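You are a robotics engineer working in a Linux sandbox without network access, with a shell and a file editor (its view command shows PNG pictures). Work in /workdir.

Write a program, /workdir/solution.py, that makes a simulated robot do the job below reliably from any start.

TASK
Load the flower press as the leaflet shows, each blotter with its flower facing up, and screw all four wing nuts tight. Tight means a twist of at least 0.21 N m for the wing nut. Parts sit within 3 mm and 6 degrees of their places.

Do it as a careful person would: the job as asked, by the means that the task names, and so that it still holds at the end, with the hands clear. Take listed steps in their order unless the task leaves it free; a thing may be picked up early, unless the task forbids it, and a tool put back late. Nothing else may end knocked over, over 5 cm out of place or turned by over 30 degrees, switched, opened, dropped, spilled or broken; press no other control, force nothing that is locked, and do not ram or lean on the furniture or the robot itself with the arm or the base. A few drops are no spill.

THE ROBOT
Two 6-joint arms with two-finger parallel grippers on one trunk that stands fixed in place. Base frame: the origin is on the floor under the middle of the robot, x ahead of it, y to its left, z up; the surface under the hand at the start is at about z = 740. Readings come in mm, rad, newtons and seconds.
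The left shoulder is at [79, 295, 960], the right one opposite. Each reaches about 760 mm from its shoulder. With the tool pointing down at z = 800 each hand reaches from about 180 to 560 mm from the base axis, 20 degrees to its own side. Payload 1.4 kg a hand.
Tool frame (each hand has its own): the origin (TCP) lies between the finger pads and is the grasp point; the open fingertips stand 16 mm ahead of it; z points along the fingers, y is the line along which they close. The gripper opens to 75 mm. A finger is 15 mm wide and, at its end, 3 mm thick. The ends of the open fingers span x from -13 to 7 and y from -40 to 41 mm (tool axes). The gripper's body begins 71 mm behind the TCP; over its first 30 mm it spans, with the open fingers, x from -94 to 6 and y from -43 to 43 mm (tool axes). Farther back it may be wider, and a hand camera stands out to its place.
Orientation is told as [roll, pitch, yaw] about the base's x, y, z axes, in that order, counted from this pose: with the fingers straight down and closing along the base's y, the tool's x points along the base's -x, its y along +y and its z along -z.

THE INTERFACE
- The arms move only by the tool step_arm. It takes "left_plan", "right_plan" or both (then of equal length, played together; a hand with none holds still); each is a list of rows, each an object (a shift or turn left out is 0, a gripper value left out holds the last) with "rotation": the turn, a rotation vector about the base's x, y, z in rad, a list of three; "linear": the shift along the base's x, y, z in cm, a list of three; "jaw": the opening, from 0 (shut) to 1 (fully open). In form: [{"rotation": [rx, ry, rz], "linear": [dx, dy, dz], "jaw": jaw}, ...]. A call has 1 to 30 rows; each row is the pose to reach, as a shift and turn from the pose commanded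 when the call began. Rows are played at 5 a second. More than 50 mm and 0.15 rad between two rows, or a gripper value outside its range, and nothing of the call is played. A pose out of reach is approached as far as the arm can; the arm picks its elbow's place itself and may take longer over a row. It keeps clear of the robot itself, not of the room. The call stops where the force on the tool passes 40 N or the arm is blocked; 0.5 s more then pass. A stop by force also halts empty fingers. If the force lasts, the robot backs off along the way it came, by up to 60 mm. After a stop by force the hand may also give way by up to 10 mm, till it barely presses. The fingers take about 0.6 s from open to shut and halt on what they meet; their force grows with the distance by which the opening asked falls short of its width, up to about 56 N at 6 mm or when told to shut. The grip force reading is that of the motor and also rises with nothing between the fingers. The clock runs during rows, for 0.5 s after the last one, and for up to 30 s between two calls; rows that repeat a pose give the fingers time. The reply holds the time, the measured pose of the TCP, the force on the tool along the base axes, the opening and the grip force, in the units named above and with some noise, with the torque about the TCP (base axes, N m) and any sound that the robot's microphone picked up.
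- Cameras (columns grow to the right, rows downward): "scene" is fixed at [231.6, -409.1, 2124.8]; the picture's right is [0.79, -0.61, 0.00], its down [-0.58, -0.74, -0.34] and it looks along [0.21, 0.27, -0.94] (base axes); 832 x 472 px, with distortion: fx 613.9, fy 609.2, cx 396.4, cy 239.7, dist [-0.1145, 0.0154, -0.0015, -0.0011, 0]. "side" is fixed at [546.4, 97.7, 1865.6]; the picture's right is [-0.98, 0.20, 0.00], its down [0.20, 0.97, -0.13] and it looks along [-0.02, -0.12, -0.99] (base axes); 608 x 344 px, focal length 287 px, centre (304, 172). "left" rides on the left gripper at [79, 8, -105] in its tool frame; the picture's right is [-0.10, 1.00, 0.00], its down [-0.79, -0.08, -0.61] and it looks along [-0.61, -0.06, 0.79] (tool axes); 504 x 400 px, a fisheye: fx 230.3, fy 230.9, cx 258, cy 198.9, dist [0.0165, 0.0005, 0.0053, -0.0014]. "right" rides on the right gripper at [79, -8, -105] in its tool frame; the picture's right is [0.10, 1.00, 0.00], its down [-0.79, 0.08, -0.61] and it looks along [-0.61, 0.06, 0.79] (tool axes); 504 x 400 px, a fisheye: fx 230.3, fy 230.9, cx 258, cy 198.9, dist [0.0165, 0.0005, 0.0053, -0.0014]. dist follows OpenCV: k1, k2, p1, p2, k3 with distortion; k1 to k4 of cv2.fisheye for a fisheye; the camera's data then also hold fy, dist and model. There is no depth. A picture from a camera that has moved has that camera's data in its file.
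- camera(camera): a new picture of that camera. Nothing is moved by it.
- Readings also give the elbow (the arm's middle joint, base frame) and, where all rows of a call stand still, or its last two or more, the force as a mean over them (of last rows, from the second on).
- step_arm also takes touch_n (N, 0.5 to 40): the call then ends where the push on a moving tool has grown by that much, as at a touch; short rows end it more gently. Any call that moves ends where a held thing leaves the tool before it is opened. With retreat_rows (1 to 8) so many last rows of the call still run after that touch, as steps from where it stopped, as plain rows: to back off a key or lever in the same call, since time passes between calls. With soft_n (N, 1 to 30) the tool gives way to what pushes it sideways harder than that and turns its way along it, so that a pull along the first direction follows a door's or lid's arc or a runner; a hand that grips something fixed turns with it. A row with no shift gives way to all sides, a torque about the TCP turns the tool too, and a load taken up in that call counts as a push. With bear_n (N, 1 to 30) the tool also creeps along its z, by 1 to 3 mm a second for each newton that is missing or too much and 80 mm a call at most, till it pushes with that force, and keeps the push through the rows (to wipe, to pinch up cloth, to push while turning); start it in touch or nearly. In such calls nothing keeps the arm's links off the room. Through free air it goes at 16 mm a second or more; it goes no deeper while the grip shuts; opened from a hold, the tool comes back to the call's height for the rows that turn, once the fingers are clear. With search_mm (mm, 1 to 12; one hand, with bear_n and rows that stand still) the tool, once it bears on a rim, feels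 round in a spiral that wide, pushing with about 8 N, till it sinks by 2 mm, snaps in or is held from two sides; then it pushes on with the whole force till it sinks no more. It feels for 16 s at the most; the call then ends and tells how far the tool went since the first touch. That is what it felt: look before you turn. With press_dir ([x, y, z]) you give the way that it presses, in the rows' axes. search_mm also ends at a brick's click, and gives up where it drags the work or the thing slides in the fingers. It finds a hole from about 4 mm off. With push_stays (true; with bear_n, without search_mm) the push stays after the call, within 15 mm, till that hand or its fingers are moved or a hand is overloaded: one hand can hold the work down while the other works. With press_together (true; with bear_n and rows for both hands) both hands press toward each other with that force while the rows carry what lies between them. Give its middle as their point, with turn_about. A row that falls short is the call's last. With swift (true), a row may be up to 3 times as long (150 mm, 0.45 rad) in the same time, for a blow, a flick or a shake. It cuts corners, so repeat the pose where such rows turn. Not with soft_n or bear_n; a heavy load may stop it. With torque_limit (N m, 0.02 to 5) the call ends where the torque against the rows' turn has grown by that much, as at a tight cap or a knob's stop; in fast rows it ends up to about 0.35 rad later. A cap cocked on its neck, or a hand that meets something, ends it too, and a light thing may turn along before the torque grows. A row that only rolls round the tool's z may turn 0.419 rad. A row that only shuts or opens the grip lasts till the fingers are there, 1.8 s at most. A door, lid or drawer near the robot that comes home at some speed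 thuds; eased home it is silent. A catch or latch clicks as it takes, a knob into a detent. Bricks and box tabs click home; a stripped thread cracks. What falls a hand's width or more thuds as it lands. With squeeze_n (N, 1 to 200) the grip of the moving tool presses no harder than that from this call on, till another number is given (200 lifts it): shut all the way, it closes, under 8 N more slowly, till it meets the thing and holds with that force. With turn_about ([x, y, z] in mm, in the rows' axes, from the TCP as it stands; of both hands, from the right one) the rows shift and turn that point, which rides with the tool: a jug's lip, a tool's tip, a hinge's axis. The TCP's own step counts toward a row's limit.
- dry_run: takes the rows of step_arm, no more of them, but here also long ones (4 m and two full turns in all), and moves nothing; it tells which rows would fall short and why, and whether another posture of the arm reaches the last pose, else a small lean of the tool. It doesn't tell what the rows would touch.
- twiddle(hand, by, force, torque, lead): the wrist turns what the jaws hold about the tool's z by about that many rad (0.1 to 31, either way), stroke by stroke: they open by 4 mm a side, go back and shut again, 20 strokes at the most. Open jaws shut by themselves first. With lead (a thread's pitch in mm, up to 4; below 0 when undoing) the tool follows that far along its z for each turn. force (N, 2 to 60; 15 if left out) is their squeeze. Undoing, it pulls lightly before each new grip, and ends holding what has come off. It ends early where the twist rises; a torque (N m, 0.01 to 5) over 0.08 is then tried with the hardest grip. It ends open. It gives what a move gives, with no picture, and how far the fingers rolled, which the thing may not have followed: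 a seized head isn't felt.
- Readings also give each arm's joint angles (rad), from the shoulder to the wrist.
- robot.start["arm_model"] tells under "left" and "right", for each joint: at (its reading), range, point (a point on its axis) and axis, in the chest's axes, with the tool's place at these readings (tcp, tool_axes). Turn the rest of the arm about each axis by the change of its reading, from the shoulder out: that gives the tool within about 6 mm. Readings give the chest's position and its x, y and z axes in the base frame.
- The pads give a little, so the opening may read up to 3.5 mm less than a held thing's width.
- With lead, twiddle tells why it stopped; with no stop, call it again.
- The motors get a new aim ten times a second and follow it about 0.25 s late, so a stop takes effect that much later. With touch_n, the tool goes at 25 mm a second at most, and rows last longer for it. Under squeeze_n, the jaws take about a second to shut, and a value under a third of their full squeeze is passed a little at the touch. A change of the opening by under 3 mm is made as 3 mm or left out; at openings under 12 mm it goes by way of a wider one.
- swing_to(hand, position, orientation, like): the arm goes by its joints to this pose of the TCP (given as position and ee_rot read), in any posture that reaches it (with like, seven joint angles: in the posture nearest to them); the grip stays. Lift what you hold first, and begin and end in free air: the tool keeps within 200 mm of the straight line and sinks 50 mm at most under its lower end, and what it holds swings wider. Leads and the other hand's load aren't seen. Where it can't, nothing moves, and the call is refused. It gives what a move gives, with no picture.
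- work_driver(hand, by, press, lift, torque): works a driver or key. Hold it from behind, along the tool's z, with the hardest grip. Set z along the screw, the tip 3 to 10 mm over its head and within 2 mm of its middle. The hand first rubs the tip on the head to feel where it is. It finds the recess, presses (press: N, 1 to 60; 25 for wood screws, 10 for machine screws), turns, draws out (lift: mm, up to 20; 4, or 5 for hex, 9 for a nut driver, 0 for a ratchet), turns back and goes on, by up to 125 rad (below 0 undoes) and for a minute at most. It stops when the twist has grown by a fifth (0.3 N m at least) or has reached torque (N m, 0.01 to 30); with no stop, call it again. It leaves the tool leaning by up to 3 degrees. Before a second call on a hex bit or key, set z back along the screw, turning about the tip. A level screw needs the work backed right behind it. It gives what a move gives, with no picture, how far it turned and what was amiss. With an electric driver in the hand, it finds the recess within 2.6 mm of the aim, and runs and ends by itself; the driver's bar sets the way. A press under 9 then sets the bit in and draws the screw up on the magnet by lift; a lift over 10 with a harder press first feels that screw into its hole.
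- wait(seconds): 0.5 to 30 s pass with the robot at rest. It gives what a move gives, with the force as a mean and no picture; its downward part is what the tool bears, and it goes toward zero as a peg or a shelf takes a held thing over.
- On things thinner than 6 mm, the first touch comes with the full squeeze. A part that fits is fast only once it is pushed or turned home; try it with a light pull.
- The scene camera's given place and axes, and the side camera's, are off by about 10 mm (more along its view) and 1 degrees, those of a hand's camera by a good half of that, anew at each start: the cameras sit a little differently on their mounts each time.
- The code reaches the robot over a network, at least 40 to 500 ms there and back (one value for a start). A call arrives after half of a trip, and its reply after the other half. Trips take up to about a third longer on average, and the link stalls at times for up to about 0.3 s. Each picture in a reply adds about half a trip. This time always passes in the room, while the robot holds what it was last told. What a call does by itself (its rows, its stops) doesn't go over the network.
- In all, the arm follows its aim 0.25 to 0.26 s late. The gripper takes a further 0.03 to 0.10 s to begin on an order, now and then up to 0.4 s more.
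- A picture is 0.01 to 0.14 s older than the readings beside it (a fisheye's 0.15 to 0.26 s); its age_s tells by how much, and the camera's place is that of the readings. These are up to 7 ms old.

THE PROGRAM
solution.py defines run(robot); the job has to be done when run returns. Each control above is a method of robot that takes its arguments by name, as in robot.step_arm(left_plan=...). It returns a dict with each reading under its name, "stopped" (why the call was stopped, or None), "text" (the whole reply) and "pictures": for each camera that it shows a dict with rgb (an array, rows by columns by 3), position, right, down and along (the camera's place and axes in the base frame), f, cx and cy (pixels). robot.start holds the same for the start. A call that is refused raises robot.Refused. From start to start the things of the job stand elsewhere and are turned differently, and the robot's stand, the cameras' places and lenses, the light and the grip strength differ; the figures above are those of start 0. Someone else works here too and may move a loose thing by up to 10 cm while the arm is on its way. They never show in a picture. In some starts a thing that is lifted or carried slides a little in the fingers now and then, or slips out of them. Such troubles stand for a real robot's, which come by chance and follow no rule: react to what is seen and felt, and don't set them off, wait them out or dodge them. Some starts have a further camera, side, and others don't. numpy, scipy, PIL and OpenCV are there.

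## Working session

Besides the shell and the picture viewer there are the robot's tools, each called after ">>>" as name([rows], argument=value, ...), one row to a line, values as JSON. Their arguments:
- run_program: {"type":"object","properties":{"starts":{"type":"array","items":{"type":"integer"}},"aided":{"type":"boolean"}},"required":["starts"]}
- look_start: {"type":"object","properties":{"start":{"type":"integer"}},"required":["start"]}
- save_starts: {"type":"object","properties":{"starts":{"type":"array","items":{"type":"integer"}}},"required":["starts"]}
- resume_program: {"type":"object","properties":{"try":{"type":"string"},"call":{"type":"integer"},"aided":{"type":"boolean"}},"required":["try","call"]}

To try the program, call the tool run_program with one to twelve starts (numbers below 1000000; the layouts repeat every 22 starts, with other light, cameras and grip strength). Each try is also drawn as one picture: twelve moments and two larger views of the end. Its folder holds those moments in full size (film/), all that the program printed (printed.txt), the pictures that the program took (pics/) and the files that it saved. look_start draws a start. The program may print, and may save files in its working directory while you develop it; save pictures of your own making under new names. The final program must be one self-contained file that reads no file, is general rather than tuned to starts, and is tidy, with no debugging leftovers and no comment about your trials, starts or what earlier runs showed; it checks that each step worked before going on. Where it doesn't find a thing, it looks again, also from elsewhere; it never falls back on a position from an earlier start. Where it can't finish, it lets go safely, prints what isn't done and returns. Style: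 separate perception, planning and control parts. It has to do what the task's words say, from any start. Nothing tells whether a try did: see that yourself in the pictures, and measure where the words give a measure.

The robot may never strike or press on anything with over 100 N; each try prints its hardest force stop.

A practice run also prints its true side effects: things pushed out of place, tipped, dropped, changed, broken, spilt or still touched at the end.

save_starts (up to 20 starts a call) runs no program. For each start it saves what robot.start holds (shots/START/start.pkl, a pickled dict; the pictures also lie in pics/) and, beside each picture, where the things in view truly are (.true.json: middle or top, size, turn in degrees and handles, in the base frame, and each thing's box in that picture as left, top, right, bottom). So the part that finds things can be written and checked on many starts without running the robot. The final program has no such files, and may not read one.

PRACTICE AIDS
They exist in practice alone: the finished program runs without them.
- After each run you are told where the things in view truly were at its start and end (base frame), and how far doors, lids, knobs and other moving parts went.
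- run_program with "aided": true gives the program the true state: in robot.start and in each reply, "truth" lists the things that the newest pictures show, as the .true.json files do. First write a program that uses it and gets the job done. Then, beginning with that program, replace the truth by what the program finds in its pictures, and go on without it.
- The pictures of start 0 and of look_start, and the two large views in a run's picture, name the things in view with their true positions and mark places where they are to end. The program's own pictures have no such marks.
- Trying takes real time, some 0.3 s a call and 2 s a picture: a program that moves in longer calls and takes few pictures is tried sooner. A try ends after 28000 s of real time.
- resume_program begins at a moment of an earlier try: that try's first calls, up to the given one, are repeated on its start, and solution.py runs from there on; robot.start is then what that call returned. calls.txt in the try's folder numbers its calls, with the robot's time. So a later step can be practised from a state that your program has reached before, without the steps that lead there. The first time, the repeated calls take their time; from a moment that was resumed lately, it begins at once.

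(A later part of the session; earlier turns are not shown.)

```bash
cd /workdir && cat src/p3b_finder.py
```

```text
# ======================================================================================
# Perception: finding the things whose place isn't known
# ======================================================================================

class Finder:
    """Brings views into the scene: follows the known things, drops those that are gone and finds missing ones.

    Each of its searches gives candidates for one kind of thing, as a pose and its deviations, the best first.
    """

    CELL = 2.5
    LEAST_SEEN, LEAST_SUPPORT = 10.0, 0.28

    def __init__(self, scene):
        self.scene = scene
        self.linked, self.found_by, self.inspected = False, {}, {}

    @staticmethod
    def _good_support(body):
        return {"tray": 0.5, "base": 0.42, "nut": 0.45, "felt": 0.55}.get(body.kind, 0.65)

    def borne_out(self, body):
        """Whether the last view showed the body where it is thought to be."""
        return body.found and body.seen > self.LEAST_SEEN and body.support > self.LEAST_SUPPORT

    def observe(self, view, arm, seek=()):
        """Takes in a view, and seeks the missing things of these kinds in it."""
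        scene = self.scene
        for body in scene.loose():
            scene.loosen(body, spread(0.3, 0, 0, 0.003) if body is scene.base else spread(0.1, 0, 0, 0.0005))
        bodies = [body for body in scene.known() if self.linked or self.found_by[body] is arm]
        self._follow(view, arm, bodies)
        for body in bodies:
            if body.carrier in (None, arm) and body.seen > self.LEAST_SEEN and np.linalg.norm(body.position - view.eye) < 300:
                if body.support < self._good_support(body):
                    self._reconsider(view, arm, body)
                body.misses = body.misses + 1 if body.support < 0.22 else 0
                if body.misses >= 2 and body.carrier is None:
                    scene.lose(body)
        for kind in dict.fromkeys(INVENTORY):
            if kind in seek and scene.missing(kind):
                self._discover(view, arm, kind)

    def _follow(self, view, arm, bodies):
        """Fits the known things to the view; if they fit badly as a whole, the arm may be further off than thought."""
        scene, memento = self.scene, self.scene.memento()
        support = scene.absorb(view, arm, bodies)
        if support < 0.5:
            scene.go_back(memento)
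            scene.unsettle(arm, 2.8)
            if scene.absorb(view, arm, bodies, support + 0.1) < support + 0.1:
                scene.go_back(memento)
                scene.absorb(view, arm, bodies)

    def link(self, view, arm):
        """Ties the two arms' estimates together, by an observed view of the base that the other arm has found."""
        scene, memento = self.scene, self.scene.memento()
        for pose, deviations in self._search_base(view, arm):
            scene.impose_sighting(scene.base, arm, pose, deviations)
            self.linked = self._fit(view, arm, scene.base, self._good_support(scene.base))
        if not self.linked:
            scene.go_back(memento)

    def _fit(self, view, arm, body, least_support):
        return self.scene.absorb(view, arm, self.scene.riding_on(body), least_support) >= least_support and self.borne_out(body)

    def _reconsider(self, view, arm, body):
        """Tries other poses for a body that fits badly, and keeps one if it fits much better."""
        scene, memento, seen, support = self.scene, self.scene.memento(), body.seen, body.support
        options, fits = [(body.pose, body.freedom)], [(support + 0.12, support, seen, memento)]
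        if body.carrier is None and body.kind not in BRASS:
            body.found = False
            options += [option for option in self._search(view, arm, body.kind)
                        if np.linalg.norm(option[0][:3, 3] - body.position) < (130 if support < 0.22 else 40)][:1]
            body.found = True
        elif body.carrier and body.kind == "nut":
            pinch = apply(body.pose, UP * WING_TIP_Z)
            options += [(swung(body.pose, pinch, arm.pose[:3, 1] * angle), body.freedom / 2) for angle in (-0.8, -0.4, 0.4, 0.8)]
        for pose, deviations in options:
            if body.carrier:
                scene.reset(body, pose, deviations, arm)
            else:
                scene.sight(body, arm, pose, deviations)
            if self._fit(view, arm, body, self._good_support(body) - 0.1):
                fits.append((body.support, body.support, body.seen, scene.memento()))
            scene.go_back(memento)
        _, body.support, body.seen, best = max(fits, key=lambda fit: fit[0])
        scene.go_back(best)
        view.pose = arm.pose @ arm.mount

    def _discover(self, view, arm, kind):
        new = list(zip(self.scene.missing(kind), self._search(view, arm, kind)))
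        for body, (pose, deviations) in new:
            self.scene.sight(body, arm, pose, deviations)
            self.found_by[body] = arm
        for body, _ in new:
            if not self._fit(view, arm, body, self._good_support(body) - 0.15):
                self.scene.lose(body)

    def _search(self, view, arm, kind):
        if kind == "tray":
            return self._search_tray(view, arm)
        if not self.scene.known("tray"):
            return []
        if kind == "base":
            return self._search_base(view, arm)
        return self._search_brass(view, arm, kind) if kind in BRASS else self._search_plates(view, arm, kind)

    def _in_bounds(self, position):
        """Whether a loose thing can be there; behind the trays stands the leaflet with its pictures of them."""
        trays = self.scene.known("tray")
        if len(trays) < 2:
            return all(np.abs(apply(inverse(trays[0].pose), position)[:2]) < [TRAY_X, TRAY_Y])
        xs, ys, _ = np.array([tray.position for tray in trays]).T
        return position[0] < xs.max() + TRAY_X + 60 and ys.min() - TRAY_Y - 110 < position[1] < ys.max() + TRAY_Y + 110

    def _unexplained(self, view, arm, kinds):
        """An image that is 1 where the picture shows neither the hand nor a known thing of these kinds."""
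        image = view.past_hand(arm).copy()
        for body in self.scene.known(*kinds):
            for part in body.parts:
                outline = view.project(apply(body.pose, part))
                if np.ptp(outline, axis=0).max() < view.size[0]:
                    fill_outline(image, outline, 0)
        return cv2.erode(image, np.ones((5, 5)))

    def _placements(self, view, marks, yaws, least):
        """Poses on the table, best first, at which weighted marks cover high values of their images.

        Each mark is an image, points at one height in the thing's frame, and their weights.
        """
        xs, ys = view.eye[0] + np.arange(-120, 400, self.CELL), view.eye[1] + np.arange(-380, 380, self.CELL)
        scores = np.zeros((len(yaws), len(xs), len(ys)), np.float32)
        for image, points, weights in marks:
            flat = view.sample(view.project(grid(xs, ys, TABLE_Z + points[0, 2])), image.astype(np.float32))
            half = int(np.linalg.norm(points[:, :2], axis=1).max() / self.CELL) + 1
            for score, yaw in zip(scores, yaws):
                kernel = np.zeros((2 * half + 1,) * 2, np.float32)
                cells = np.round((points @ turn(UP * yaw).T)[:, :2] / self.CELL).astype(int) + half
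                np.add.at(kernel, tuple(cells.T), weights)
                score += cv2.filter2D(flat, -1, kernel, borderType=cv2.BORDER_CONSTANT)
        best = scores.max(0)
        while best.max() > least:
            i, j = np.unravel_index(best.argmax(), best.shape)
            yield level_pose(xs[i], ys[j], TABLE_Z, yaws[scores[:, i, j].argmax()])
            best[max(i - 24, 0):i + 25, max(j - 16, 0):j + 17] = 0

    @staticmethod
    def _border_mark(image, edges, inward=4.0, outward=5.0):
        """A mark that rewards the image just inside the edges and penalises it just outside."""
        points = np.vstack([edges.points - inward * edges.outward, edges.points + outward * edges.outward])
        return image, points, np.repeat([1.0, -1.0], len(edges.points)) / len(edges.points)

    def _search_tray(self, view, arm):
        """Seeks a tray by its lining; the end with the small parts faces the robot's middle."""
        image = view.mask_of("lining") * self._unexplained(view, arm, ["tray"])
        mark = self._border_mark(image, Edges.rectangle(TRAY_X, TRAY_Y, TRAY_HEIGHT, "lining"), 6.0, 8.0)
        return [(pose @ level_pose(0, 0, 0, np.pi * (pose[1, 3] < 0)), spread(15, 0, 0, 0.06))
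                for pose in itertools.islice(self._placements(view, [mark], np.arange(-0.3, 0.31, 0.025), 0.33), 1)]

    def _search_plates(self, view, arm, kind):
        """Seeks plates at the height of the trays, and once the press is in use at its heights too."""
        image = (view.mask_of(kind) - 0.5) * self._unexplained(view, arm, [kind])
        for level in (TRAY_REST, 30.0, 50.0, STUD_TOP)[:4 if self.scene.base.found else 1]:
            edges = Edges.rectangle(PLATE_LENGTH / 2, PLATE_WIDTH / 2, level + THICKNESS[kind], kind)
            marks = [self._border_mark(image, edges), self._border_mark(image * 0.5, edges, 11.0, 9.0)]
            found = []
            for pose in self._placements(view, marks, np.arange(-1.56, 1.57, 0.06), 0.85) if (image > 0).sum() > 400 else ():
                if self._in_bounds(pose[:3, 3]):
                    pose, deviations = self._plate_at_rest(view, kind, raised(pose, level + underside(kind)))
                    if abs(pose[2, 3] - TABLE_Z - level - underside(kind)) < 16:
                        found.append((pose, deviations))
            if found:
                return found
        return []

    def _plate_at_rest(self, view, kind, pose):
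        """A plate's pose, moved along the line of sight onto what bears it, and its deviations."""
        seated = view.on_level(pose[:3, 3], TABLE_Z + TRAY_REST + underside(kind))
        for tray in self.scene.known("tray"):
            x, y, _ = apply(inverse(tray.pose), seated)
            if abs(x) < 12 and np.abs(y - PLATE_SEATS_Y).min() < 9 and abs(wrap(yaw_of(pose) - yaw_of(tray.pose), np.pi)) < 0.15:
                return make_pose(seated, pose[:3, :3]), spread(3, 0.1, 0.001, 0.05)
        under = grid(np.arange(4, PLATE_LENGTH - 3, 2), np.arange(4, PLATE_WIDTH - 3, 2), 0) - [PLATE_LENGTH / 2, PLATE_WIDTH / 2, 0]
        heights = self.scene.relief().height(apply(pose, under))
        position = view.on_level(pose[:3, 3], (heights.max() + np.percentile(heights, 90)) / 2 + underside(kind))
        deviations = spread(4, 0.2, 0.002, 0.05) if np.ptp(heights) < 1 else np.array([4, 4, 4, 0.2, 0.12, 0.05])
        return make_pose(position, pose[:3, :3]), deviations

    def _search_base(self, view, arm):
        """Seeks the base by its outline, and by its studs or the top plates on it."""
        base, free = self.scene.base, self._unexplained(view, arm, ["tray"])
        logs = cv2.GaussianBlur(np.log(view.rgb + 12), (0, 0), 1.0)
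        edginess = np.clip(np.linalg.norm(np.dstack(np.gradient(logs, axis=(0, 1))), axis=2) / 0.05, 0, 1)
        marks = [self._border_mark(edginess * free, base.edges[0], 0.0, -9.0)]
        plates = sorted((body for body in self.scene.riding_on(base) if body.kind in PLATES), key=lambda body: body.local[2, 3])
        tops = {body.local[1, 3] > 0: body for body in plates}.values()
        for top in tops:
            edges = Edges(apply(top.local, top.edges[0].points), top.edges[0].outward @ top.local[:3, :3].T, top.kind)
            marks.append(self._border_mark(view.mask_of(top.kind) * free / len(tops), edges))
        blueness = cv2.morphologyEx(logs[..., 2] - logs[..., 0], cv2.MORPH_TOPHAT, np.ones((17, 17)))
        steel = cv2.dilate(np.clip((blueness - 0.08) / 0.12, 0, 1), np.ones((3, 3)))
        for z in () if plates else np.linspace(BASE_HEIGHT + 6, STUD_TOP - 4, 4):
            studs = np.array([stud_tip(*stud) for stud in STUDS]) + UP * (z - STUD_TOP)
            marks.append((steel * free, np.vstack([studs, studs + [0, 12, 0], studs - [0, 12, 0]]), np.repeat([2, -1, -1], 4) / 32))
        placements = self._placements(view, marks, yaw_of(base.pose) + np.arange(-0.6, 0.61, 0.03), 0.75)
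        return [(pose, spread(4, 0, 0, 0.04)) for pose in placements if self._in_bounds(pose[:3, 3])][:1]

    def _search_brass(self, view, arm, kind):
        evidence = self.brass_evidence(view, arm)
        blobs = cv2.morphologyEx((evidence > 0.3).astype(np.uint8), cv2.MORPH_CLOSE, np.ones((3, 3)))
        _, _, statistics, centres = cv2.connectedComponentsWithStats(blobs)
        relief, found = self.scene.relief(), []
        for area, centre in zip(statistics[1:, cv2.CC_STAT_AREA], centres[1:]):
            line = view.eye + view.rays(centre) * np.arange(40.0, 330.0)[:, None]
            for spot in line[line[:, 2] < relief.height(line) + 6][:1]:
                if 50 < area * (np.linalg.norm(spot - view.eye) / view.focal[0]) ** 2 < 1200 and self._in_bounds(spot):
                    found.append(self.identify([(view, evidence)], spot))
        found = sorted((result for result in found if result[1] == kind and result[0] > 0.3), key=lambda result: -result[0])
        return [result[2:] for index, result in enumerate(found)
                if all(np.linalg.norm(result[2][:3, 3] - better[2][:3, 3]) > 12 for better in found[:index])]

    def brass_evidence(self, view, arm):
        """An image that is 1 on brass, below 0 on other things, and 0 on the hand, known brass and the yellow flower."""
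        view.blockers = self.scene.blockers()
        return ((1.6 * view.likeness(view.rgb, "brass") - 0.6) * self._unexplained(view, arm, BRASS + ("yellow",))).astype(np.float32)

    def identify(self, sightings, spot, thorough=False):
        """What brass thing lies near the spot and how, from views with their evidence: score, kind, pose, deviations."""
        cell = 0.8
        across = np.arange(-40, 41) * cell
        ground = float(np.percentile(self.scene.relief().height(spot + grid(across[33:48], across[33:48], 0)), 30))
        plane = grid(spot[0] + across, spot[1] + across, ground + 6)
        patches = []
        for view, evidence in sightings:
            patch = view.sample(view.project(plane), evidence)
            in_sight = view.unhidden(plane.reshape(-1, 3)).reshape(patch.shape)
            patches.append(np.where(in_sight | (patch > 0), patch, 0.3 * patch))

        def overlap(kind, pose, slack):
            """The brass that the thing's outline explains at its best shift, that per area, and the shifted pose."""
            sums, area = 0, 0
            for (view, _), patch in zip(sightings, patches):
                stencil = np.zeros(patch.shape, np.float32)
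                for part in BRASS_PARTS[kind]:
                    fill_outline(stencil, (view.on_level(apply(pose, part), ground + 6) - plane[0, 0])[:, 1::-1] / cell, 1.0)
                matches = cv2.matchTemplate(cv2.copyMakeBorder(patch, *[slack] * 4, cv2.BORDER_CONSTANT), stencil, cv2.TM_CCORR)
                sums, area = sums + 0.3 * matches + 0.7 * cv2.dilate(matches, np.ones((5, 5))), area + stencil.sum()
            shift = (np.array(np.unravel_index(sums.argmax(), sums.shape)) - slack) * cell
            return sums.max(), sums.max() / max(area, 1), shifted(pose, np.r_[shift, 0])

        results = []
        for kind, pose, likelihood in self._brass_rests(spot, ground, thorough):
            on_peg = likelihood > 1
            explained, share, pose = overlap(kind, pose, 5 if on_peg else 14)
            deviations = spread(1.5, 0.1, 0.002, 0.15) if on_peg else spread(2, 1.0, 0.15, 0.15)
            deviations[5] *= kind == "nut"
            results.append((explained * likelihood, share, kind, pose, deviations))
        return max(results, key=lambda result: result[0])[1:]

    def adopt(self, sightings, arm, spot, body):
        """Enters the missing body as what these views, the last of them the arm's present one, show at the spot."""
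        spot = self.identify(sightings, spot)[2][:3, 3]
        share, kind, pose, deviations = self.identify(sightings, spot, thorough=True)
        if share < 0.25 or kind != body.kind:
            return False
        self.scene.sight(body, arm, pose, deviations * 0.6)
        self.scene.absorb(sightings[-1][0], arm, [body], self.LEAST_SUPPORT)
        self.inspected[body] = body.position
        return True

    def is_settled(self, body):
        """Whether a loose brass thing sits on a peg, or has been inspected where it lies."""
        pegs = [apply(tray.pose, [x, SMALL_PARTS_Y, TRAY_REST]) for tray in self.scene.known("tray") for x in PEGS_X[body.kind]]
        places = (pegs if lean_of(body.pose) < 0.05 else []) + [self.inspected.get(body, np.zeros(3))]
        return np.linalg.norm(places - body.position, axis=1).min() < 4

    def find_wings(self, view, arm, nut):
        """Finds anew how a nut on its stud is turned; False if it isn't to be seen there."""
        scene, pose, fits = self.scene, nut.pose, []
        for yaw in np.arange(8) * np.pi / 8:
            memento = scene.memento()
            scene.reset(nut, pose @ level_pose(0, 0, 0, yaw), spread(0.15, 1.5, 0.003, 0.15), scene.base)
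            scene.absorb(view, arm, [nut], 0.0)
            fits.append((nut.support, nut.seen, scene.memento()))
            scene.go_back(memento)
        nut.support, nut.seen, best = max(fits, key=lambda fit: fit[0])
        if self.borne_out(nut):
            scene.go_back(best)
        view.pose = arm.pose @ arm.mount
        return self.borne_out(nut)

    def _brass_rests(self, spot, ground, propped_too):
        """The ways in which a washer or a nut can rest near the spot: kind, pose and likelihood, which is over 1 on a peg."""
        yaws = np.arange(24) * np.pi / 12
        tilts = [("nut", lean, 0.0, 1.0) for lean in NUT_REST_LEANS] + [("washer", 0.0, 0.0, 1.0)]
        if propped_too:
            tilts += [("nut", lean, roll, 0.93) for lean in (0.5, 1.0, 1.3, 1.57, 1.85, 2.13, 2.6) for roll in (-0.7, -0.35, 0, 0.35, 0.7)]
            tilts += [("washer", lean, 0.0, 0.93) for lean in (0.3, 0.6)]
        for (kind, lean, roll, likelihood), yaw in itertools.product(tilts, yaws):
            rotation = turn(UP * yaw) @ turn([0, lean, 0]) @ turn(UP * roll)
            yield kind, make_pose([*spot[:2], ground - (np.vstack(BRASS_PARTS[kind]) @ rotation[2]).min()], rotation), likelihood
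        for tray, kind in itertools.product(self.scene.known("tray"), BRASS):
            for peg in apply(tray.pose, [[x, SMALL_PARTS_Y, TRAY_REST + (kind == "washer")] for x in PEGS_X[kind]]):
                if np.linalg.norm(peg - spot) < 15:
                    yield from ((kind, level_pose(*peg, yaw), 1.1) for yaw in yaws[:12 if kind == "nut" else 1])
```

```bash
cd /workdir && cat src/p4_planning.py
```

```text
# ======================================================================================
# Planning: where parts belong, how to take them, where to put them, and the ways there
# ======================================================================================

TRAVEL_Z = 865.0
WORK_X = 335.0
LEAST_ROOM = 0.03
PITCHES = np.arange(-0.54, 0.67, 0.06)
TIPPING_LEAN, LEVEL_LEAN = 0.62, 1.6
PUSH_OPENING = 6.0
SQUEEZE = {"felt": 7.0, "washer": 15.0, "nut": 15.0}
FIRM_SQUEEZE = {"washer": 25.0, "nut": 45.0}


def leaflet_steps():
    """The parts in the leaflet's order, each with its seat in the base's frame."""
    steps, top = [], BASE_HEIGHT
    for layer in LAYERS:
        steps += [(kind, level_pose(0, stack * STUD_Y, top + underside(kind), 0)) for kind, stack in zip(layer, (1, -1))]
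        top += THICKNESS[layer[0]]
    for kind in BRASS:
        steps += [(kind, level_pose(*stud_tip(*stud)[:2], top + underside(kind), 0)) for stud in STUDS]
        top += THICKNESS["washer"]
    return steps


def heading_of(pose):
    """The yaw at which a tool closes along the pose's y axis."""
    return np.arctan2(-pose[0, 1], pose[1, 1])


def lies_over(body):
    return body.kind == "nut" and lean_of(body.pose) > 0.5


def unrest(pose):
    """How badly a part comes to rest if it is let go in this pose.

    Below 1 it comes to stand. A nut that can't be brought that far is best laid level on its hub, from where it can.
    """
    lean = lean_of(pose)
    return lean if lean < TIPPING_LEAN else 1 + abs(lean - LEVEL_LEAN) + abs(pose[2, 1]) / 2


def route(arm, goal):
    """Poses that take the tool to the goal: directly if it is near, else up, across by the joints and down."""
    twist = twist_between(arm.pose, goal)
    if np.linalg.norm(twist[:2]) < 20 and np.linalg.norm(twist[3:]) < 0.25:
        return [goal]

    def aloft(pose):
        return raised(pose, max(0.0, TRAVEL_Z - pose[2, 3]))

    first, last = (arm.angles_for(aloft(pose))[0] for pose in (arm.pose, goal))
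    shares = np.linspace(0, 1, int(np.abs(last - first).max() / 0.12) + 2)
    return [aloft(arm.true_pose(first + (last - first) * share)) for share in shares] + [goal]


def viewpoint(arm, point, distance, swing=0.0):
    """The most upright pose in reach that aims the tool at the point, turned aside by the swing; None if there is none."""
    bearing = np.arctan2(*(point - arm.points[0])[1::-1])
    for pitch in PITCHES[PITCHES > -0.01]:
        pose = tool_pose(point, 0.6 * bearing + swing, pitch) @ make_pose(-UP * distance)
        if arm.room(pose) > LEAST_ROOM:
            return pose
    return None


def finger_points(levels, openings):
    """Points, in the tool frame, that outline the fingers at these levels and openings."""
    return np.array([[x, side * (opening / 2 + depth), level]
                     for level, back, thickness in zip(levels, *finger_at(np.array(levels)))
                     for x in np.linspace(back, FINGER_FRONT, 5) for depth in (0, thickness)
                     for side in (-1, 1) for opening in openings])


@functools.lru_cache(maxsize=None)
def hand_points(opening, width):
    """Points on the fingertips as they close, on the fingers behind them, and on the gripper's body and camera."""
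    bulk = [grid(np.linspace(-94, 6, 6), np.linspace(-43, 43, 5), -71), grid([50, 75, 100], [-30, 0, 30], -100)]
    return (finger_points([FINGER_REACH, 13.0, 8.0, 2.0], np.linspace(opening, width, 3)),
            finger_points(np.arange(-4.0, -60.0, -6.0), [opening]), np.vstack([part.reshape(-1, 3) for part in bulk]))


def fingertip_height(pose):
    return apply(pose, [[x, 0, FINGER_REACH] for x in (FINGER_BACK[0], FINGER_FRONT)])[:, 2].min()


def headroom(relief, pose, opening, width, within=2):
    """How far the hand at the pose is above all that stands within so many mm of its fingertips, or near the rest."""
    parts = [apply(pose, points) for points in hand_points(round(opening), round(width))]
    return min((part[:, 2] - relief.height(part, near)).min() - margin
               for part, near, margin in zip(parts, (within, within + 1, 10), (0, 1, 6)))


class Grasp:
    """A pinch on a body, told relative to it so that it follows the estimate.

    The pads close along the body's y turned by the heading. They meet it at pad_x in the tool frame, so
    deep from the fingertips; a plate is taken so far along from its middle. Pads that close across a
    lying nut's wings pass between them and take the upper half of its hub.
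    """

    def __init__(self, arm, body, heading, pitch, along=0.0, pad_x=0.0, slack=0.0, depth=0.0):
        self.arm, self.body, self.heading, self.pitch = arm, body, heading, pitch
        self.along, self.pad_x, self.slack, self.depth = along, pad_x, slack, depth
        self.by_hub, self.grounded, self.firmness = lies_over(body) and abs(np.sin(heading)) > 0.7, False, 0.0
        self.follow()

    def follow(self):
        """Takes in the body's present pose, and gives the tool's."""
        if self.body.kind in PLATES:
            self.line = self.body.pose @ level_pose(self.along, 0, 0, self.heading)
            self.contacts = apply(self.line, [[0, side * PLATE_WIDTH / 2, 0] for side in (-1, 1)])
        else:
            rotation = turn(UP * (heading_of(self.body.pose) + self.heading))
            points = apply(self.body.pose, self.body.parts[0] if self.by_hub else self.body.points)
            points = points[points[:, 2] > points[:, 2].max() - 5.5] if self.by_hub else points
            reaches = [side * points @ rotation[:, 1] for side in (-1, 1)]
            self.contacts = np.array([points[reach > reach.max() - 0.6].mean(0) for reach in reaches])
            self.line = make_pose(self.contacts.mean(0), rotation)
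        self.width = (self.contacts[1] - self.contacts[0]) @ self.line[:3, 1]
        return self.pose

    @property
    def opening(self):
        return self.width + self.slack

    @property
    def pose(self):
        return self.line @ tool_pose(np.zeros(3), 0, self.pitch) @ make_pose([-self.pad_x, 0, self.depth - FINGER_REACH])

    def hold(self):
        """How far both contacts lie within the pads."""
        x, _, z = apply(inverse(self.pose), self.contacts).T
        return min((FINGER_REACH - z).min(), 1.5 * (FINGER_FRONT - x).min(), 1.5 * (x - finger_at(z)[0]).min())

    def go_deep(self, relief, within):
        """Takes the greatest useful depth that the things below allow, and gives the share of it that holds.

        A grasp is grounded if the fingertips come down on what the body lies on, which makes their height sure.
        """
        wanted = 5.0 if self.by_hub else {"washer": 5.0, "nut": 7.5}.get(self.body.kind) or underside(self.body.kind) + 3.5
        self.depth = wanted
        for _ in range(4):
            room = headroom(relief, self.pose, self.opening, self.width, within)
            if room > -0.1:
                lowest = apply(self.body.pose, self.body.points)[:, 2].min()
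                self.grounded = self.depth < wanted and fingertip_height(self.pose) < lowest + 2.0
                return min(max(self.hold(), 0.0) * (2.0 if self.grounded else 1.0) / min(wanted, 6.0), 1.0)
            self.depth += room / np.cos(self.pitch)
        return 0.0

    def unrest_left(self):
        """How badly the body comes to rest at best, if the hand pitches before it lets go."""
        local = inverse(self.pose) @ self.body.pose
        return min(unrest(tool_pose(np.zeros(3), 0, pitch) @ local) for pitch in PITCHES)

    def suits(self, opening):
        """Whether the fingers' opening shows that they have the body between them, and nothing else."""
        if lies_over(self.body):
            return 6.0 < opening < (18.0 if self.by_hub else self.width + 3)
        return self.width * (0.65 if self.body.kind == "felt" else 0.8) < opening < self.width + 4


def likes(pose, others):
    """How many of the other poses are much like this one."""
    return sum(np.linalg.norm(twist_between(other, pose) / spread(25, 25, 0.4, 0.5)) < 1 for other in others)


def grasps_of(scene, body, failed=()):
    """The grasps on the body that are in reach and clear of the other things, the best first.

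    Failed are tool poses that didn't work; grasps like them come later.
    """
    relief, scored = scene.relief(body), []
    lying = lies_over(body)
    headings = np.arange(24) * np.pi / 12 if lying or body.kind == "washer" else (0.0, np.pi)
    alongs = (0.0, -14.0, 14.0, -28.0, 28.0, -42.0, 42.0) if body.kind in PLATES else (0.0,)
    pitches = PITCHES[::2] if len(headings) > 2 else PITCHES
    for arm, heading, pitch, along in itertools.product(scene.arms.values(), headings, pitches, alongs):
        grasp = Grasp(arm, body, heading, pitch, along, depth=4.0)
        skew = np.linalg.norm(np.diff(apply(inverse(grasp.line), grasp.contacts)[:, 0])) / grasp.width
        if grasp.by_hub:
            skew = 1.5 * abs(grasp.line[:3, 0] @ body.pose[:3, 2])
        room = arm.room(grasp.pose)
        if room < LEAST_ROOM or skew > 0.6 or arm.room(raised(grasp.pose, 40)) < 0:
            continue
        merit = 2 * min(room, 0.12) - 0.006 * abs(along) - 0.6 * skew - 0.05 * abs(heading_of(grasp.pose))
        merit -= 0.45 * min(grasp.unrest_left(), 1.3) + 0.1 * abs(pitch) if lying else 0.5 * abs(pitch)
        merit -= 0.3 * likes(grasp.pose, failed)
        for pad_x, slack in itertools.product((0.0, 3.5 * np.sign(pitch)) if lying else (0.0,), (13.0, 7.0)):
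            grasp = Grasp(arm, body, heading, pitch, along, pad_x, slack)
            roomy, grasp.firmness = grasp.go_deep(relief, 4), grasp.go_deep(relief, 2)
            if grasp.firmness > 0.15:
                scored.append((merit + 0.6 * (roomy + grasp.firmness) + 0.03 * slack + 1e-4 * body.position[1] * arm.side, grasp))
    return [grasp for _, grasp in sorted(scored, key=lambda pair: -pair[0])]


def ways_out(relief, points, farthest_x):
    """Level shifts that take the points past everything to where there is more room, each with its merit, the best first."""
    shifts, ground = [], points[:, 2].min()
    for angle, length in itertools.product(np.arange(16) * np.pi / 8, (12.0, 24.0, 48.0, 96.0)):
        way = turn(UP * angle)[:, 0]
        track = points + np.arange(4.0, length + 1, 4.0)[:, None, None] * way
        if (relief.height(track) < track[..., 2] + 2.5).all() and track[-1, :, 0].max() < farthest_x:
            room = sum((relief.height(track[-1], within) < ground + 2.5).all() for within in (3, 6, 9, 15))
            shifts.append((room - length * (2 + way[0]) / 150, way * length))
    return sorted(shifts, key=lambda pair: -pair[0])


def plan_push(scene, body, failed):
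    """An arm, poses along which its fingertips sweep a hemmed-in part free, and the part's shift; None if there are none."""
    others, everything, points = scene.relief(body), scene.relief(), apply(body.pose, body.points)
    short_of_leaflet = max(tray.position[0] for tray in scene.known("tray")) + TRAY_X + 40
    middle, pushes, shifts = points.mean(0), [], ways_out(others, points, short_of_leaflet)[:16]
    pitches = PITCHES[PITCHES > -0.01][1::2]
    for (merit, shift), arm, yaw, pitch in itertools.product(shifts, scene.arms.values(), np.linspace(-1, 1, 5), pitches):
        way, length = unit(shift), np.linalg.norm(shift)
        tool = tool_pose(middle + way * ((points - middle) @ way).min(), yaw, pitch) @ make_pose(-UP * FINGER_REACH)
        poses = [shifted(tool, way * along) for along in np.linspace(-12, length - 3, 3 + int(length / 10))]
        if arm.room(poses[0], poses[-1]) < LEAST_ROOM:
            continue
        lifts = [-headroom(others if index else everything, pose, PUSH_OPENING, PUSH_OPENING) for index, pose in enumerate(poses)]
        poses = [raised(pose, max(lifts[index:])) for index, pose in enumerate(poses)]
        bite = (points[:, 2].max() - fingertip_height(poses[1])) / np.ptp(points[:, 2])
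        if bite > 0.2:
            pushes.append((merit + 2 * min(bite, 0.7) - pitch - 0.2 * abs(yaw) - 1.5 * likes(poses[0], failed), arm, poses, shift))
    return max(pushes, key=lambda push: push[0])[1:] if pushes else None


def lying_on(scene, body):
    """The loose plates that rest on the body."""
    points = apply(body.pose, grid(*(np.arange(low + 2, high - 1, 2) for low, high in body.boxes[0].T[:2]), 0))
    return [other for other in scene.loose(*PLATES) if other is not body and other.position[2] > body.position[2] + 1
            and (Relief([other]).height(points) > body.position[2]).mean() > 0.03]


def plan_loading(scene, body, seat, failed):
    """A grasp with which one hand brings the body to the seat, and the seat turned to suit it; None if there is none."""
    if lies_over(body) or lying_on(scene, body):
        return None
    base = scene.base.pose
    if body.kind in PLATES:
        yaws = [np.pi * round(wrap(yaw_of(body.pose) - yaw_of(base)) / np.pi)]
    else:
        yaws = np.arange(24) * np.pi / 12
    seats = [seat @ level_pose(0, 0, 0, yaw) for yaw in yaws]
    for grasp in grasps_of(scene, body, failed)[:150]:
        tools = [base @ turned @ inverse(body.pose) @ grasp.pose for turned in seats]
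        rooms = np.array([grasp.arm.room(tool, raised(tool, 60)) for tool in tools])
        if rooms.max() > LEAST_ROOM:
            ease = np.minimum(rooms, 0.2) - 0.03 * np.abs([heading_of(tool) for tool in tools]) - (rooms <= LEAST_ROOM)
            return grasp, seats[ease.argmax()]
    return None


def plan_putting_down(scene, arm, body, near, reserved):
    """A tool pose that sets the held body on bare table, as upright as can be and close to a point; None if there is none.

    Reserved are poses of the base that have to stay free.
    """
    relief = Relief([other for other in scene.inventory if other is not body], [(pose, scene.base) for pose in reserved])
    table_edge = max(tray.position[0] for tray in scene.known("tray")) - 300
    spots = grid(np.arange(230, 460, 15.0), np.arange(-420, 421, 15.0), TABLE_Z).reshape(-1, 3)
    spots = spots[np.argsort(np.linalg.norm(spots[:, :2] - near, axis=1))]
    tools = [tool_pose(np.zeros(3), yaw, pitch) for yaw in np.arange(-9, 10) * np.pi / 12 for pitch in PITCHES]

    def awkwardness(tool):
        pose = tool @ body.local
        return unrest(pose) + (0.3 * abs(yaw_of(pose)) if body.kind in PLATES else 0.04 * abs(wrap(heading_of(tool), np.pi)))

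    for tool in sorted(tools, key=awkwardness)[:120]:
        lowest = min(apply(tool @ body.local, body.points)[:, 2].min(), fingertip_height(tool))
        tool = shifted(tool, np.r_[-(tool @ body.local)[:2, 3], 0.1 - lowest])
        footprint = apply(tool @ body.local, body.edges[0].points)
        places = spots[:, None] + footprint
        free = (relief.gap(places).min(1) > (22 if body.kind in PLATES else 45)) & (places[..., 0].min(1) > table_edge)
        for spot in spots[free][:60:4]:
            pose = shifted(tool, spot)
            if arm.room(pose, raised(pose, 50)) > LEAST_ROOM and headroom(relief, pose, arm.opening + 14, arm.opening) > 0:
                return pose
    return None


def base_outline(pose):
    return apply(pose, Edges.rectangle(BASE_LENGTH / 2, BASE_WIDTH / 2, 0, "wood").points)


def base_route(scene):
    """Poses along which the base slides out from between the trays to where the hands reach its studs from above."""
    trays, poses = Relief(scene.known("tray")), [scene.base.pose]

    def cost(pose):
        return 0.05 * abs(pose[1, 3]) + 25 * abs(yaw_of(pose)) - min(trays.gap(base_outline(pose)).min(), 16)

    for _ in range(60):
        (x, y), yaw = poses[-1][:2, 3], yaw_of(poses[-1])
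        options = [level_pose(x + np.clip(WORK_X - x, -12, 12), y + shift, TABLE_Z, yaw + swing)
                   for shift in (0, -3, 3, -8, 8) for swing in (0, -0.02, 0.02)]
        best = min(options, key=cost)
        if np.allclose(best, poses[-1]):
            break
        poses.append(best)
    return poses


def in_the_way(scene, poses):
    """The loose parts that the base would meet along these poses."""
    swept = Relief([], [(pose, scene.base) for pose in poses])
    return [body for body in scene.loose(*PLATES, *BRASS) if swept.gap(apply(body.pose, body.points)).min() < 4]


def plan_base_grip(scene, poses):
    """An arm, its tool's pose in the base's frame, and the openings to enter and to hold with; None if there is none.

    The fingers spread between the two near studs, or between the boards once these are on.
    """
    parts = scene.riding_on(scene.base)
    top = max([BASE_HEIGHT] + [body.local[2, 3] + underside(body.kind) for body in parts if body.kind in PLATES])
    if sum(body.kind == "board" for body in parts) == 2:
        point, inward, openings = [-20.0, 0, top], [3.0, 0, -7.0], (20.0, 38.0)
    else:
        point, inward, openings = [-HOLE_X, 0, STUD_TOP], [7.0, 0, min(6.0, STUD_TOP - top - 22)], (50.0, FULL_OPENING)
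    arms = sorted(scene.arms.values(), key=lambda arm: abs(arm.points[0, 1] - scene.base.position[1]))
    for pitch, arm in itertools.product(PITCHES[PITCHES > -0.01], arms):
        local = tool_pose(point, 0, pitch) @ make_pose(inward)
        if arm.room(raised(poses[0] @ local, 50), *(pose @ local for pose in poses[::3] + poses[-1:])) > LEAST_ROOM:
            return arm, local, openings
    return None


def turning_range(arm, point):
    """The lowest and the highest yaw between which the upright tool turns about the point."""
    yaws = np.arange(-3.1, 3.11, 0.05)
    runs, _ = ndimage.label([arm.room(tool_pose(point, yaw)) > 0.02 for yaw in yaws])
    longest = yaws[runs == np.bincount(runs, runs > 0).argmax()]
    return (longest[0], longest[-1]) if runs.any() else (0.0, 0.0)


def turning_arm(scene, stud):
    """The arm that turns a nut on this stud of the base best, and its range of yaws."""
    point = apply(scene.base.pose, stud_tip(*stud))
    ranges = [(arm, turning_range(arm, point)) for arm in scene.arms.values()]
    return max(ranges, key=lambda pair: min(np.ptp(pair[1]), 3.5) - 0.001 * abs(pair[0].points[0, 1] - point[1]))
```

```bash
cd /workdir && cat src/p5_control.py src/p7_job.py
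```

```text
# ======================================================================================
# Control: one hand's moves, grips and looks
# ======================================================================================

class Setback(Exception):
    """A step didn't work as planned."""


class Hand:
    """Drives one arm by the poses its tool is truly to have, and feeds the scene with its readings and pictures."""

    ROWS_PER_CALL = 30

    def __init__(self, robot, finder, name):
        self.robot, self.finder, self.scene, self.name = robot, finder, finder.scene, name
        self.arm = self.scene.arms[name]
        self.take_in(robot.start)
        self.commanded, self.lag, self.descents, self.view = self.reading, np.zeros(6), 0, None
        picture = robot.start["pictures"][name]
        camera = make_pose(picture["position"], np.array([picture["right"], picture["down"], picture["along"]]).T)
        self.arm.mount = squared_up(inverse(self.reading) @ camera)

    @property
    def pose(self):
        return self.arm.pose

    @property
    def held(self):
        return next((body for body in self.scene.known() if body.carrier is self.arm), None)

    def take_in(self, reply):
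        rotation = Rotation.from_euler("xyz", reply[self.name + "_ee_rot"]).as_matrix() @ TOOL_DOWN
        self.reading = make_pose(reply[self.name + "_position"], rotation)
        self.twist_torque = reply[self.name + "_torque"][2]
        self.arm.opening = reply[self.name + "_width"]
        self.scene.arm_moved(self.arm, self.arm.inverse(self.reading)[0])

    def play(self, commands, opening=None, **options):
        """Plays poses, given as the readings they are to bring; False if a torque limit ended them."""
        for first in range(0, len(commands), self.ROWS_PER_CALL):
            part = commands[first:first + self.ROWS_PER_CALL]
            twists = [twist_between(self.commanded, command) for command in part]
            rows = [{"linear": (twist[:3] / 10).tolist(), "rotation": twist[3:].tolist()} for twist in twists]
            if opening is not None:
                rows[0]["jaw"] = float(np.clip(opening / FULL_OPENING, 0, 1))
            reply = self.robot.step_arm(**{self.name + "_plan": rows}, **options)
            self.take_in(reply)
            self.commanded = part[-1]
            if reply["stopped"]:
                self._find_command()
                if "torque_limit" in options:
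                    return False
                raise Setback(f"the {self.name} hand {reply['stopped'].split(';')[0]}")
        return True

    def _find_command(self):
        """After a stop the robot has a command of its own choosing, which shows where the arm comes to rest."""
        self.take_in(self.robot.step_arm(**{self.name + "_plan": [{"linear": [0, 0, 0]}] * 3}))
        self.commanded = self.reading

    def reading_for(self, pose):
        return self.arm.forward(self.arm.angles_for(pose)[0])[0]

    def glide(self, ends, speeds, turn_rate=0.13, hold=3, **options):
        """Goes straight from command to command, at so many mm and rad a row, and holds still for the arm to come to rest."""
        commands = [self.commanded]
        for end, speed in zip(ends, np.broadcast_to(speeds, len(ends))):
            start = commands[-1]
            twist = twist_between(start, end)
            rows = int(np.ceil(max(np.linalg.norm(twist[:3]) / speed, np.linalg.norm(twist[3:]) / turn_rate, 1)))
            commands += [nudged(start, twist * (row + 1) / rows) for row in range(rows)]
        return self.play(commands[1:] + commands[-1:] * hold, **options)

    def move(self, *poses, speed=35.0, **options):
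        return self.glide([self.reading_for(pose) for pose in poses], speed, **options)

    def travel(self, goal, **options):
        self.descents = 0
        self.move(*route(self.arm, goal), **options)
        if np.any(np.abs(twist_between(self.reading, self.commanded)) > spread(10, 12, 0.05, 0.05)):
            self.commanded = self.reading
            self.move(goal)

    def shift(self, height, speed=12.0, **options):
        """Moves the command straight up or down."""
        self.glide([raised(self.commanded, height)], speed, **options)

    def descend(self, goal, speed=4.0, may_touch=False):
        """Comes down onto the pose from above, aiming off by the lag that the last descents left.

        The joints' friction makes the arm end the same way whenever it comes the same way.
        """
        command = nudged(self.reading_for(goal), self.lag)
        run_up = [raised(command, 12)] * 3 if self.pose[2, 3] < goal[2, 3] + 6 else []
        self.glide(run_up + [command], [15.0] * len(run_up) + [speed])
        change = twist_between(self.reading, self.commanded) - self.lag
        change[2] *= not may_touch
        self.descents += 1
        self.lag = np.clip(self.lag + max(1 / self.descents, 0.6) * change, -spread(8, 7, 0.04, 0.04), spread(8, 16, 0.04, 0.04))

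    def settle(self, goal, tolerance, speed=4.0, touch=False):
        """Descends onto the pose, or presses lightly on what is there, until it is met; the distance that is left."""
        for _ in range(4):
            self.descend(raised(goal, -3.0 * touch), speed, touch)
            miss = np.abs((self.pose[:3, 3] - goal[:3, 3]) * [1, 1, 0.4 if touch else 1]).max()
            if miss < tolerance:
                break
        return miss

    def stir(self, radius):
        """Leads the command round a widening level spiral and back, so that a pressed hole can find its stud."""
        shares = np.arange(1, 21) / 20
        circle = np.stack([np.cos(5 * np.pi * shares), np.sin(5 * np.pi * shares), 0 * shares], 1)
        self.play([shifted(self.commanded, radius * (0.4 + 0.6 * share) * way) for share, way in zip(shares, circle)]
                  + [self.commanded] * 2)

    def set_opening(self, opening, squeeze=200.0):
        self.play([self.commanded] * 2, opening, squeeze_n=squeeze)

    def picture(self):
        return self.robot.camera(camera=self.name)["pictures"][self.name]

    def look(self, seek=()):
        if self.held:
            self.scene.loosen(self.held, spread(0.1, 0.15, 0.003, 0.003))
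        if self.held and self.held.kind == "felt":
            self.held.squash = np.clip((self.arm.opening + 0.4) / PLATE_WIDTH, 0.7, 1)
        self.view = self.scene.view_from(self.arm, self.picture())
        self.finder.observe(self.view, self.arm, seek)

    def calibrate_camera(self):
        """Fits the camera's mount to pictures of the fingers; how well they bear it out."""
        shots = []
        for opening in (34.0, 46.0, 60.0, FULL_OPENING):
            self.set_opening(opening)
            shots.append((self.picture(), self.arm.opening))
        self.arm.mount, support = fit_mount(shots, self.arm.mount)
        return support


class Crew:
    """The two hands, of which one works while the other waits at its own side."""

    def __init__(self, robot, finder):
        self.hands = [Hand(robot, finder, name) for name in finder.scene.arms]

    def call(self, arm):
        for hand in self.hands:
            if hand.arm is not arm and (hand.pose[1, 3] * hand.arm.side < 290 or hand.pose[2, 3] < TRAVEL_Z - 15):
                self.park(hand)
        return next(hand for hand in self.hands if hand.arm is arm)

    @staticmethod
    def park(hand):
        hand.travel(tool_pose([310, 380 * hand.arm.side, 930]))


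# ======================================================================================
# The job
# ======================================================================================

class Job:
    """Goes through the leaflet's steps, and after a setback makes the hands free and tries the step again."""

    TRIES = 8

    def __init__(self, robot):
        self.scene = Scene(robot.start)
        self.finder = Finder(self.scene)
        self.crew = Crew(robot, self.finder)
        self.scout, self.handler, self.screwer = (skill(self.finder, self.crew) for skill in (Scout, Handler, Screwer))
        self.troubles = (Setback, robot.Refused)
        self.base_way, self.placed = [], {}
        steps = leaflet_steps()
        nuts = [index for index, (kind, _) in enumerate(steps) if kind == "nut"]
        self.steps = steps
        self.to_do = [("find the kit", self.scout.survey)]
        for index, (kind, seat) in enumerate(steps):
            self.to_do.append((f"put the {self._name(index)} on", functools.partial(self._load, index)))
            if kind == "nut":
                self.to_do.append((f"run the {self._name(index)} down", functools.partial(self._run_down, index)))
        for verb, index in itertools.product(("tighten", "retighten"), nuts):
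            self.to_do.append((f"{verb} the {self._name(index)}", functools.partial(self._tighten, index)))
        self.to_do.append(("slide the press back", self._return_base))

    def _name(self, index):
        kind, seat = self.steps[index]
        end = "" if kind in PLATES else "far " if seat[0, 3] > 0 else "near "
        return f"{end}{'left' if seat[1, 3] > 0 else 'right'} {kind}"

    def carry_out(self):
        while self.to_do:
            title, action = self.to_do[0]
            for _ in range(self.TRIES):
                try:
                    action()
                    break
                except self.troubles as trouble:
                    print(f"While trying to {title}: {trouble}.")
                    self.free_hands()
            else:
                return
            self.to_do.pop(0)

    def free_hands(self):
        """Sets down what a hand still holds, and lifts both clear with open fingers."""
        for hand in self.crew.hands:
            for remedy in (self._set_down, self._withdraw):
                try:
                    remedy(hand)
                except self.troubles as trouble:
                    print(f"While freeing the {hand.name} hand: {trouble}.")

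    def _set_down(self, hand):
        if hand.held:
            hand.shift(max(TRAVEL_Z - hand.pose[2, 3], 0))
        if hand.held and hand.arm.opening > 3:
            self.handler.put_down(hand, hand.pose[:2, 3], self.base_way)

    def _withdraw(self, hand):
        if hand.held:
            self.scene.lose(hand.held)
        if hand.pose[2, 3] < TRAVEL_Z - 15:
            hand.glide([hand.reading], 10.0)
            hand.set_opening(min(hand.arm.opening + 10, FULL_OPENING))
            hand.shift(TRAVEL_Z - hand.pose[2, 3])

    def _bring_base(self):
        """Makes sure that the base is known and stands where the hands can work on it."""
        scene = self.scene
        self.scout.find("tray", 2)
        self.scout.find("base")
        for _ in range(8):
            poses = base_route(scene)
            if abs(scene.base.position[0] - WORK_X) < 20 and abs(yaw_of(scene.base.pose)) < 0.3 and abs(poses[-1][1, 3] - poses[0][1, 3]) < 45:
                return
            self.base_way = self.base_way or poses
            obstacles = in_the_way(scene, poses)
            if obstacles:
                self._set_aside(obstacles[0], poses)
            else:
                self.handler.slide_base(poses)
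        raise Setback("the base doesn't come within reach")

    def _set_aside(self, body, reserved=()):
        """Moves the body to bare table in front, as upright as can be, or else makes room round it."""
        scene, failed = self.scene, self.handler.failed
        if body.kind in BRASS and not self.finder.is_settled(body):
            self.scout.inspect(body)
        grasps = [] if lying_on(scene, body) else grasps_of(scene, body, failed)
        if not grasps:
            others = lying_on(scene, body) or [other for other in scene.loose(*PLATES, *BRASS) if other is not body]
            gaps = [Relief([other]).gap(apply(body.pose, body.points)).min() for other in others]
            grasps = grasps_of(scene, others[int(np.argmin(gaps))], failed) if others and min(gaps) < 25 else []
        change_tack = len(failed) % 3 == 2
        if body.kind in BRASS and (not grasps or (grasps[0].firmness < 0.4) != change_tack):
            push = plan_push(scene, body, failed)
            if push:
                self.handler.push(body, *push)
                return self.scout.inspect(body)
        if not grasps:
            scene.lose(body)
            raise Setback(f"there is no way to take the {body.kind}")
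        self.handler.pick(grasps[0])
        hand, body = self.crew.call(grasps[0].arm), grasps[0].body
        near = (300.0, 0.0) if body.kind in PLATES else (350.0, scene.base.position[1] + 190 * hand.arm.side)
        self.handler.put_down(hand, np.array(near), [*self.base_way, *reserved])
        if body.kind in BRASS:
            self.scout.inspect(body)
        else:
            hand.look(INVENTORY)

    def _load(self, index):
        scene, (kind, seat) = self.scene, self.steps[index]
        for _ in range(12):
            self._bring_base()
            self.scout.find(kind)
            place = (scene.base.pose @ seat)[:3, 3]
            bodies = sorted(scene.loose(kind), key=lambda body: np.linalg.norm(body.position - place) + 150 * lies_over(body))
            if np.linalg.norm((bodies[0].position - place) * [1, 1, 0.4]) < 4 and lean_of(bodies[0].pose) < 0.1:
                scene.reset(bodies[0], make_pose(place, bodies[0].pose[:3, :3]), spread(0.5, 2, 0.005, 0.01), scene.base)
                self.placed[index] = bodies[0]
                return
            if kind in BRASS and not self.finder.is_settled(bodies[0]):
                self.scout.inspect(bodies[0])
                continue
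            plan = next(filter(None, (plan_loading(scene, body, seat, self.handler.failed) for body in bodies[:4 if kind in PLATES else 1])), None)
            if plan is None:
                self._set_aside(bodies[0])
                continue
            grasp, turned_seat = plan
            self.handler.pick(grasp)
            self.handler.thread(self.crew.call(grasp.arm), turned_seat)
            self.placed[index] = grasp.body
            return
        raise Setback(f"the {kind} doesn't come to lie so that it can be put on")

    def _run_down(self, index):
        self._bring_base()
        self.screwer.run_down(self.placed[index], self.steps[index][1])

    def _tighten(self, index):
        self._bring_base()
        self.screwer.tighten(self.placed[index])

    def _return_base(self):
        """Slides the press back the way it came, as far as that is free, and stops short of the leaflet."""
        self.scout.find("base")
        others = self.scene.relief(*self.scene.riding_on(self.scene.base))
        poses = list(itertools.takewhile(lambda pose: others.gap(base_outline(pose)).min() > 2, self.base_way[:1:-1]))
        if poses:
            nearest = int(np.argmin([np.linalg.norm(pose[:3, 3] - self.scene.base.position) for pose in poses]))
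            self.handler.slide_base([self.scene.base.pose] + poses[nearest:])

    def finish(self):
        self.free_hands()
        for hand in self.crew.hands:
            try:
                self.crew.park(hand)
            except self.troubles as trouble:
                print(f"While parking the {hand.name} hand: {trouble}.")
        if self.to_do:
            print("Not done: " + "; ".join(title for title, _ in self.to_do) + ".")
        else:
            print("The press is loaded and all four wing nuts are tight.")


def run(robot):
    job = Job(robot)
    try:
        job.carry_out()
    finally:
        job.finish()
```

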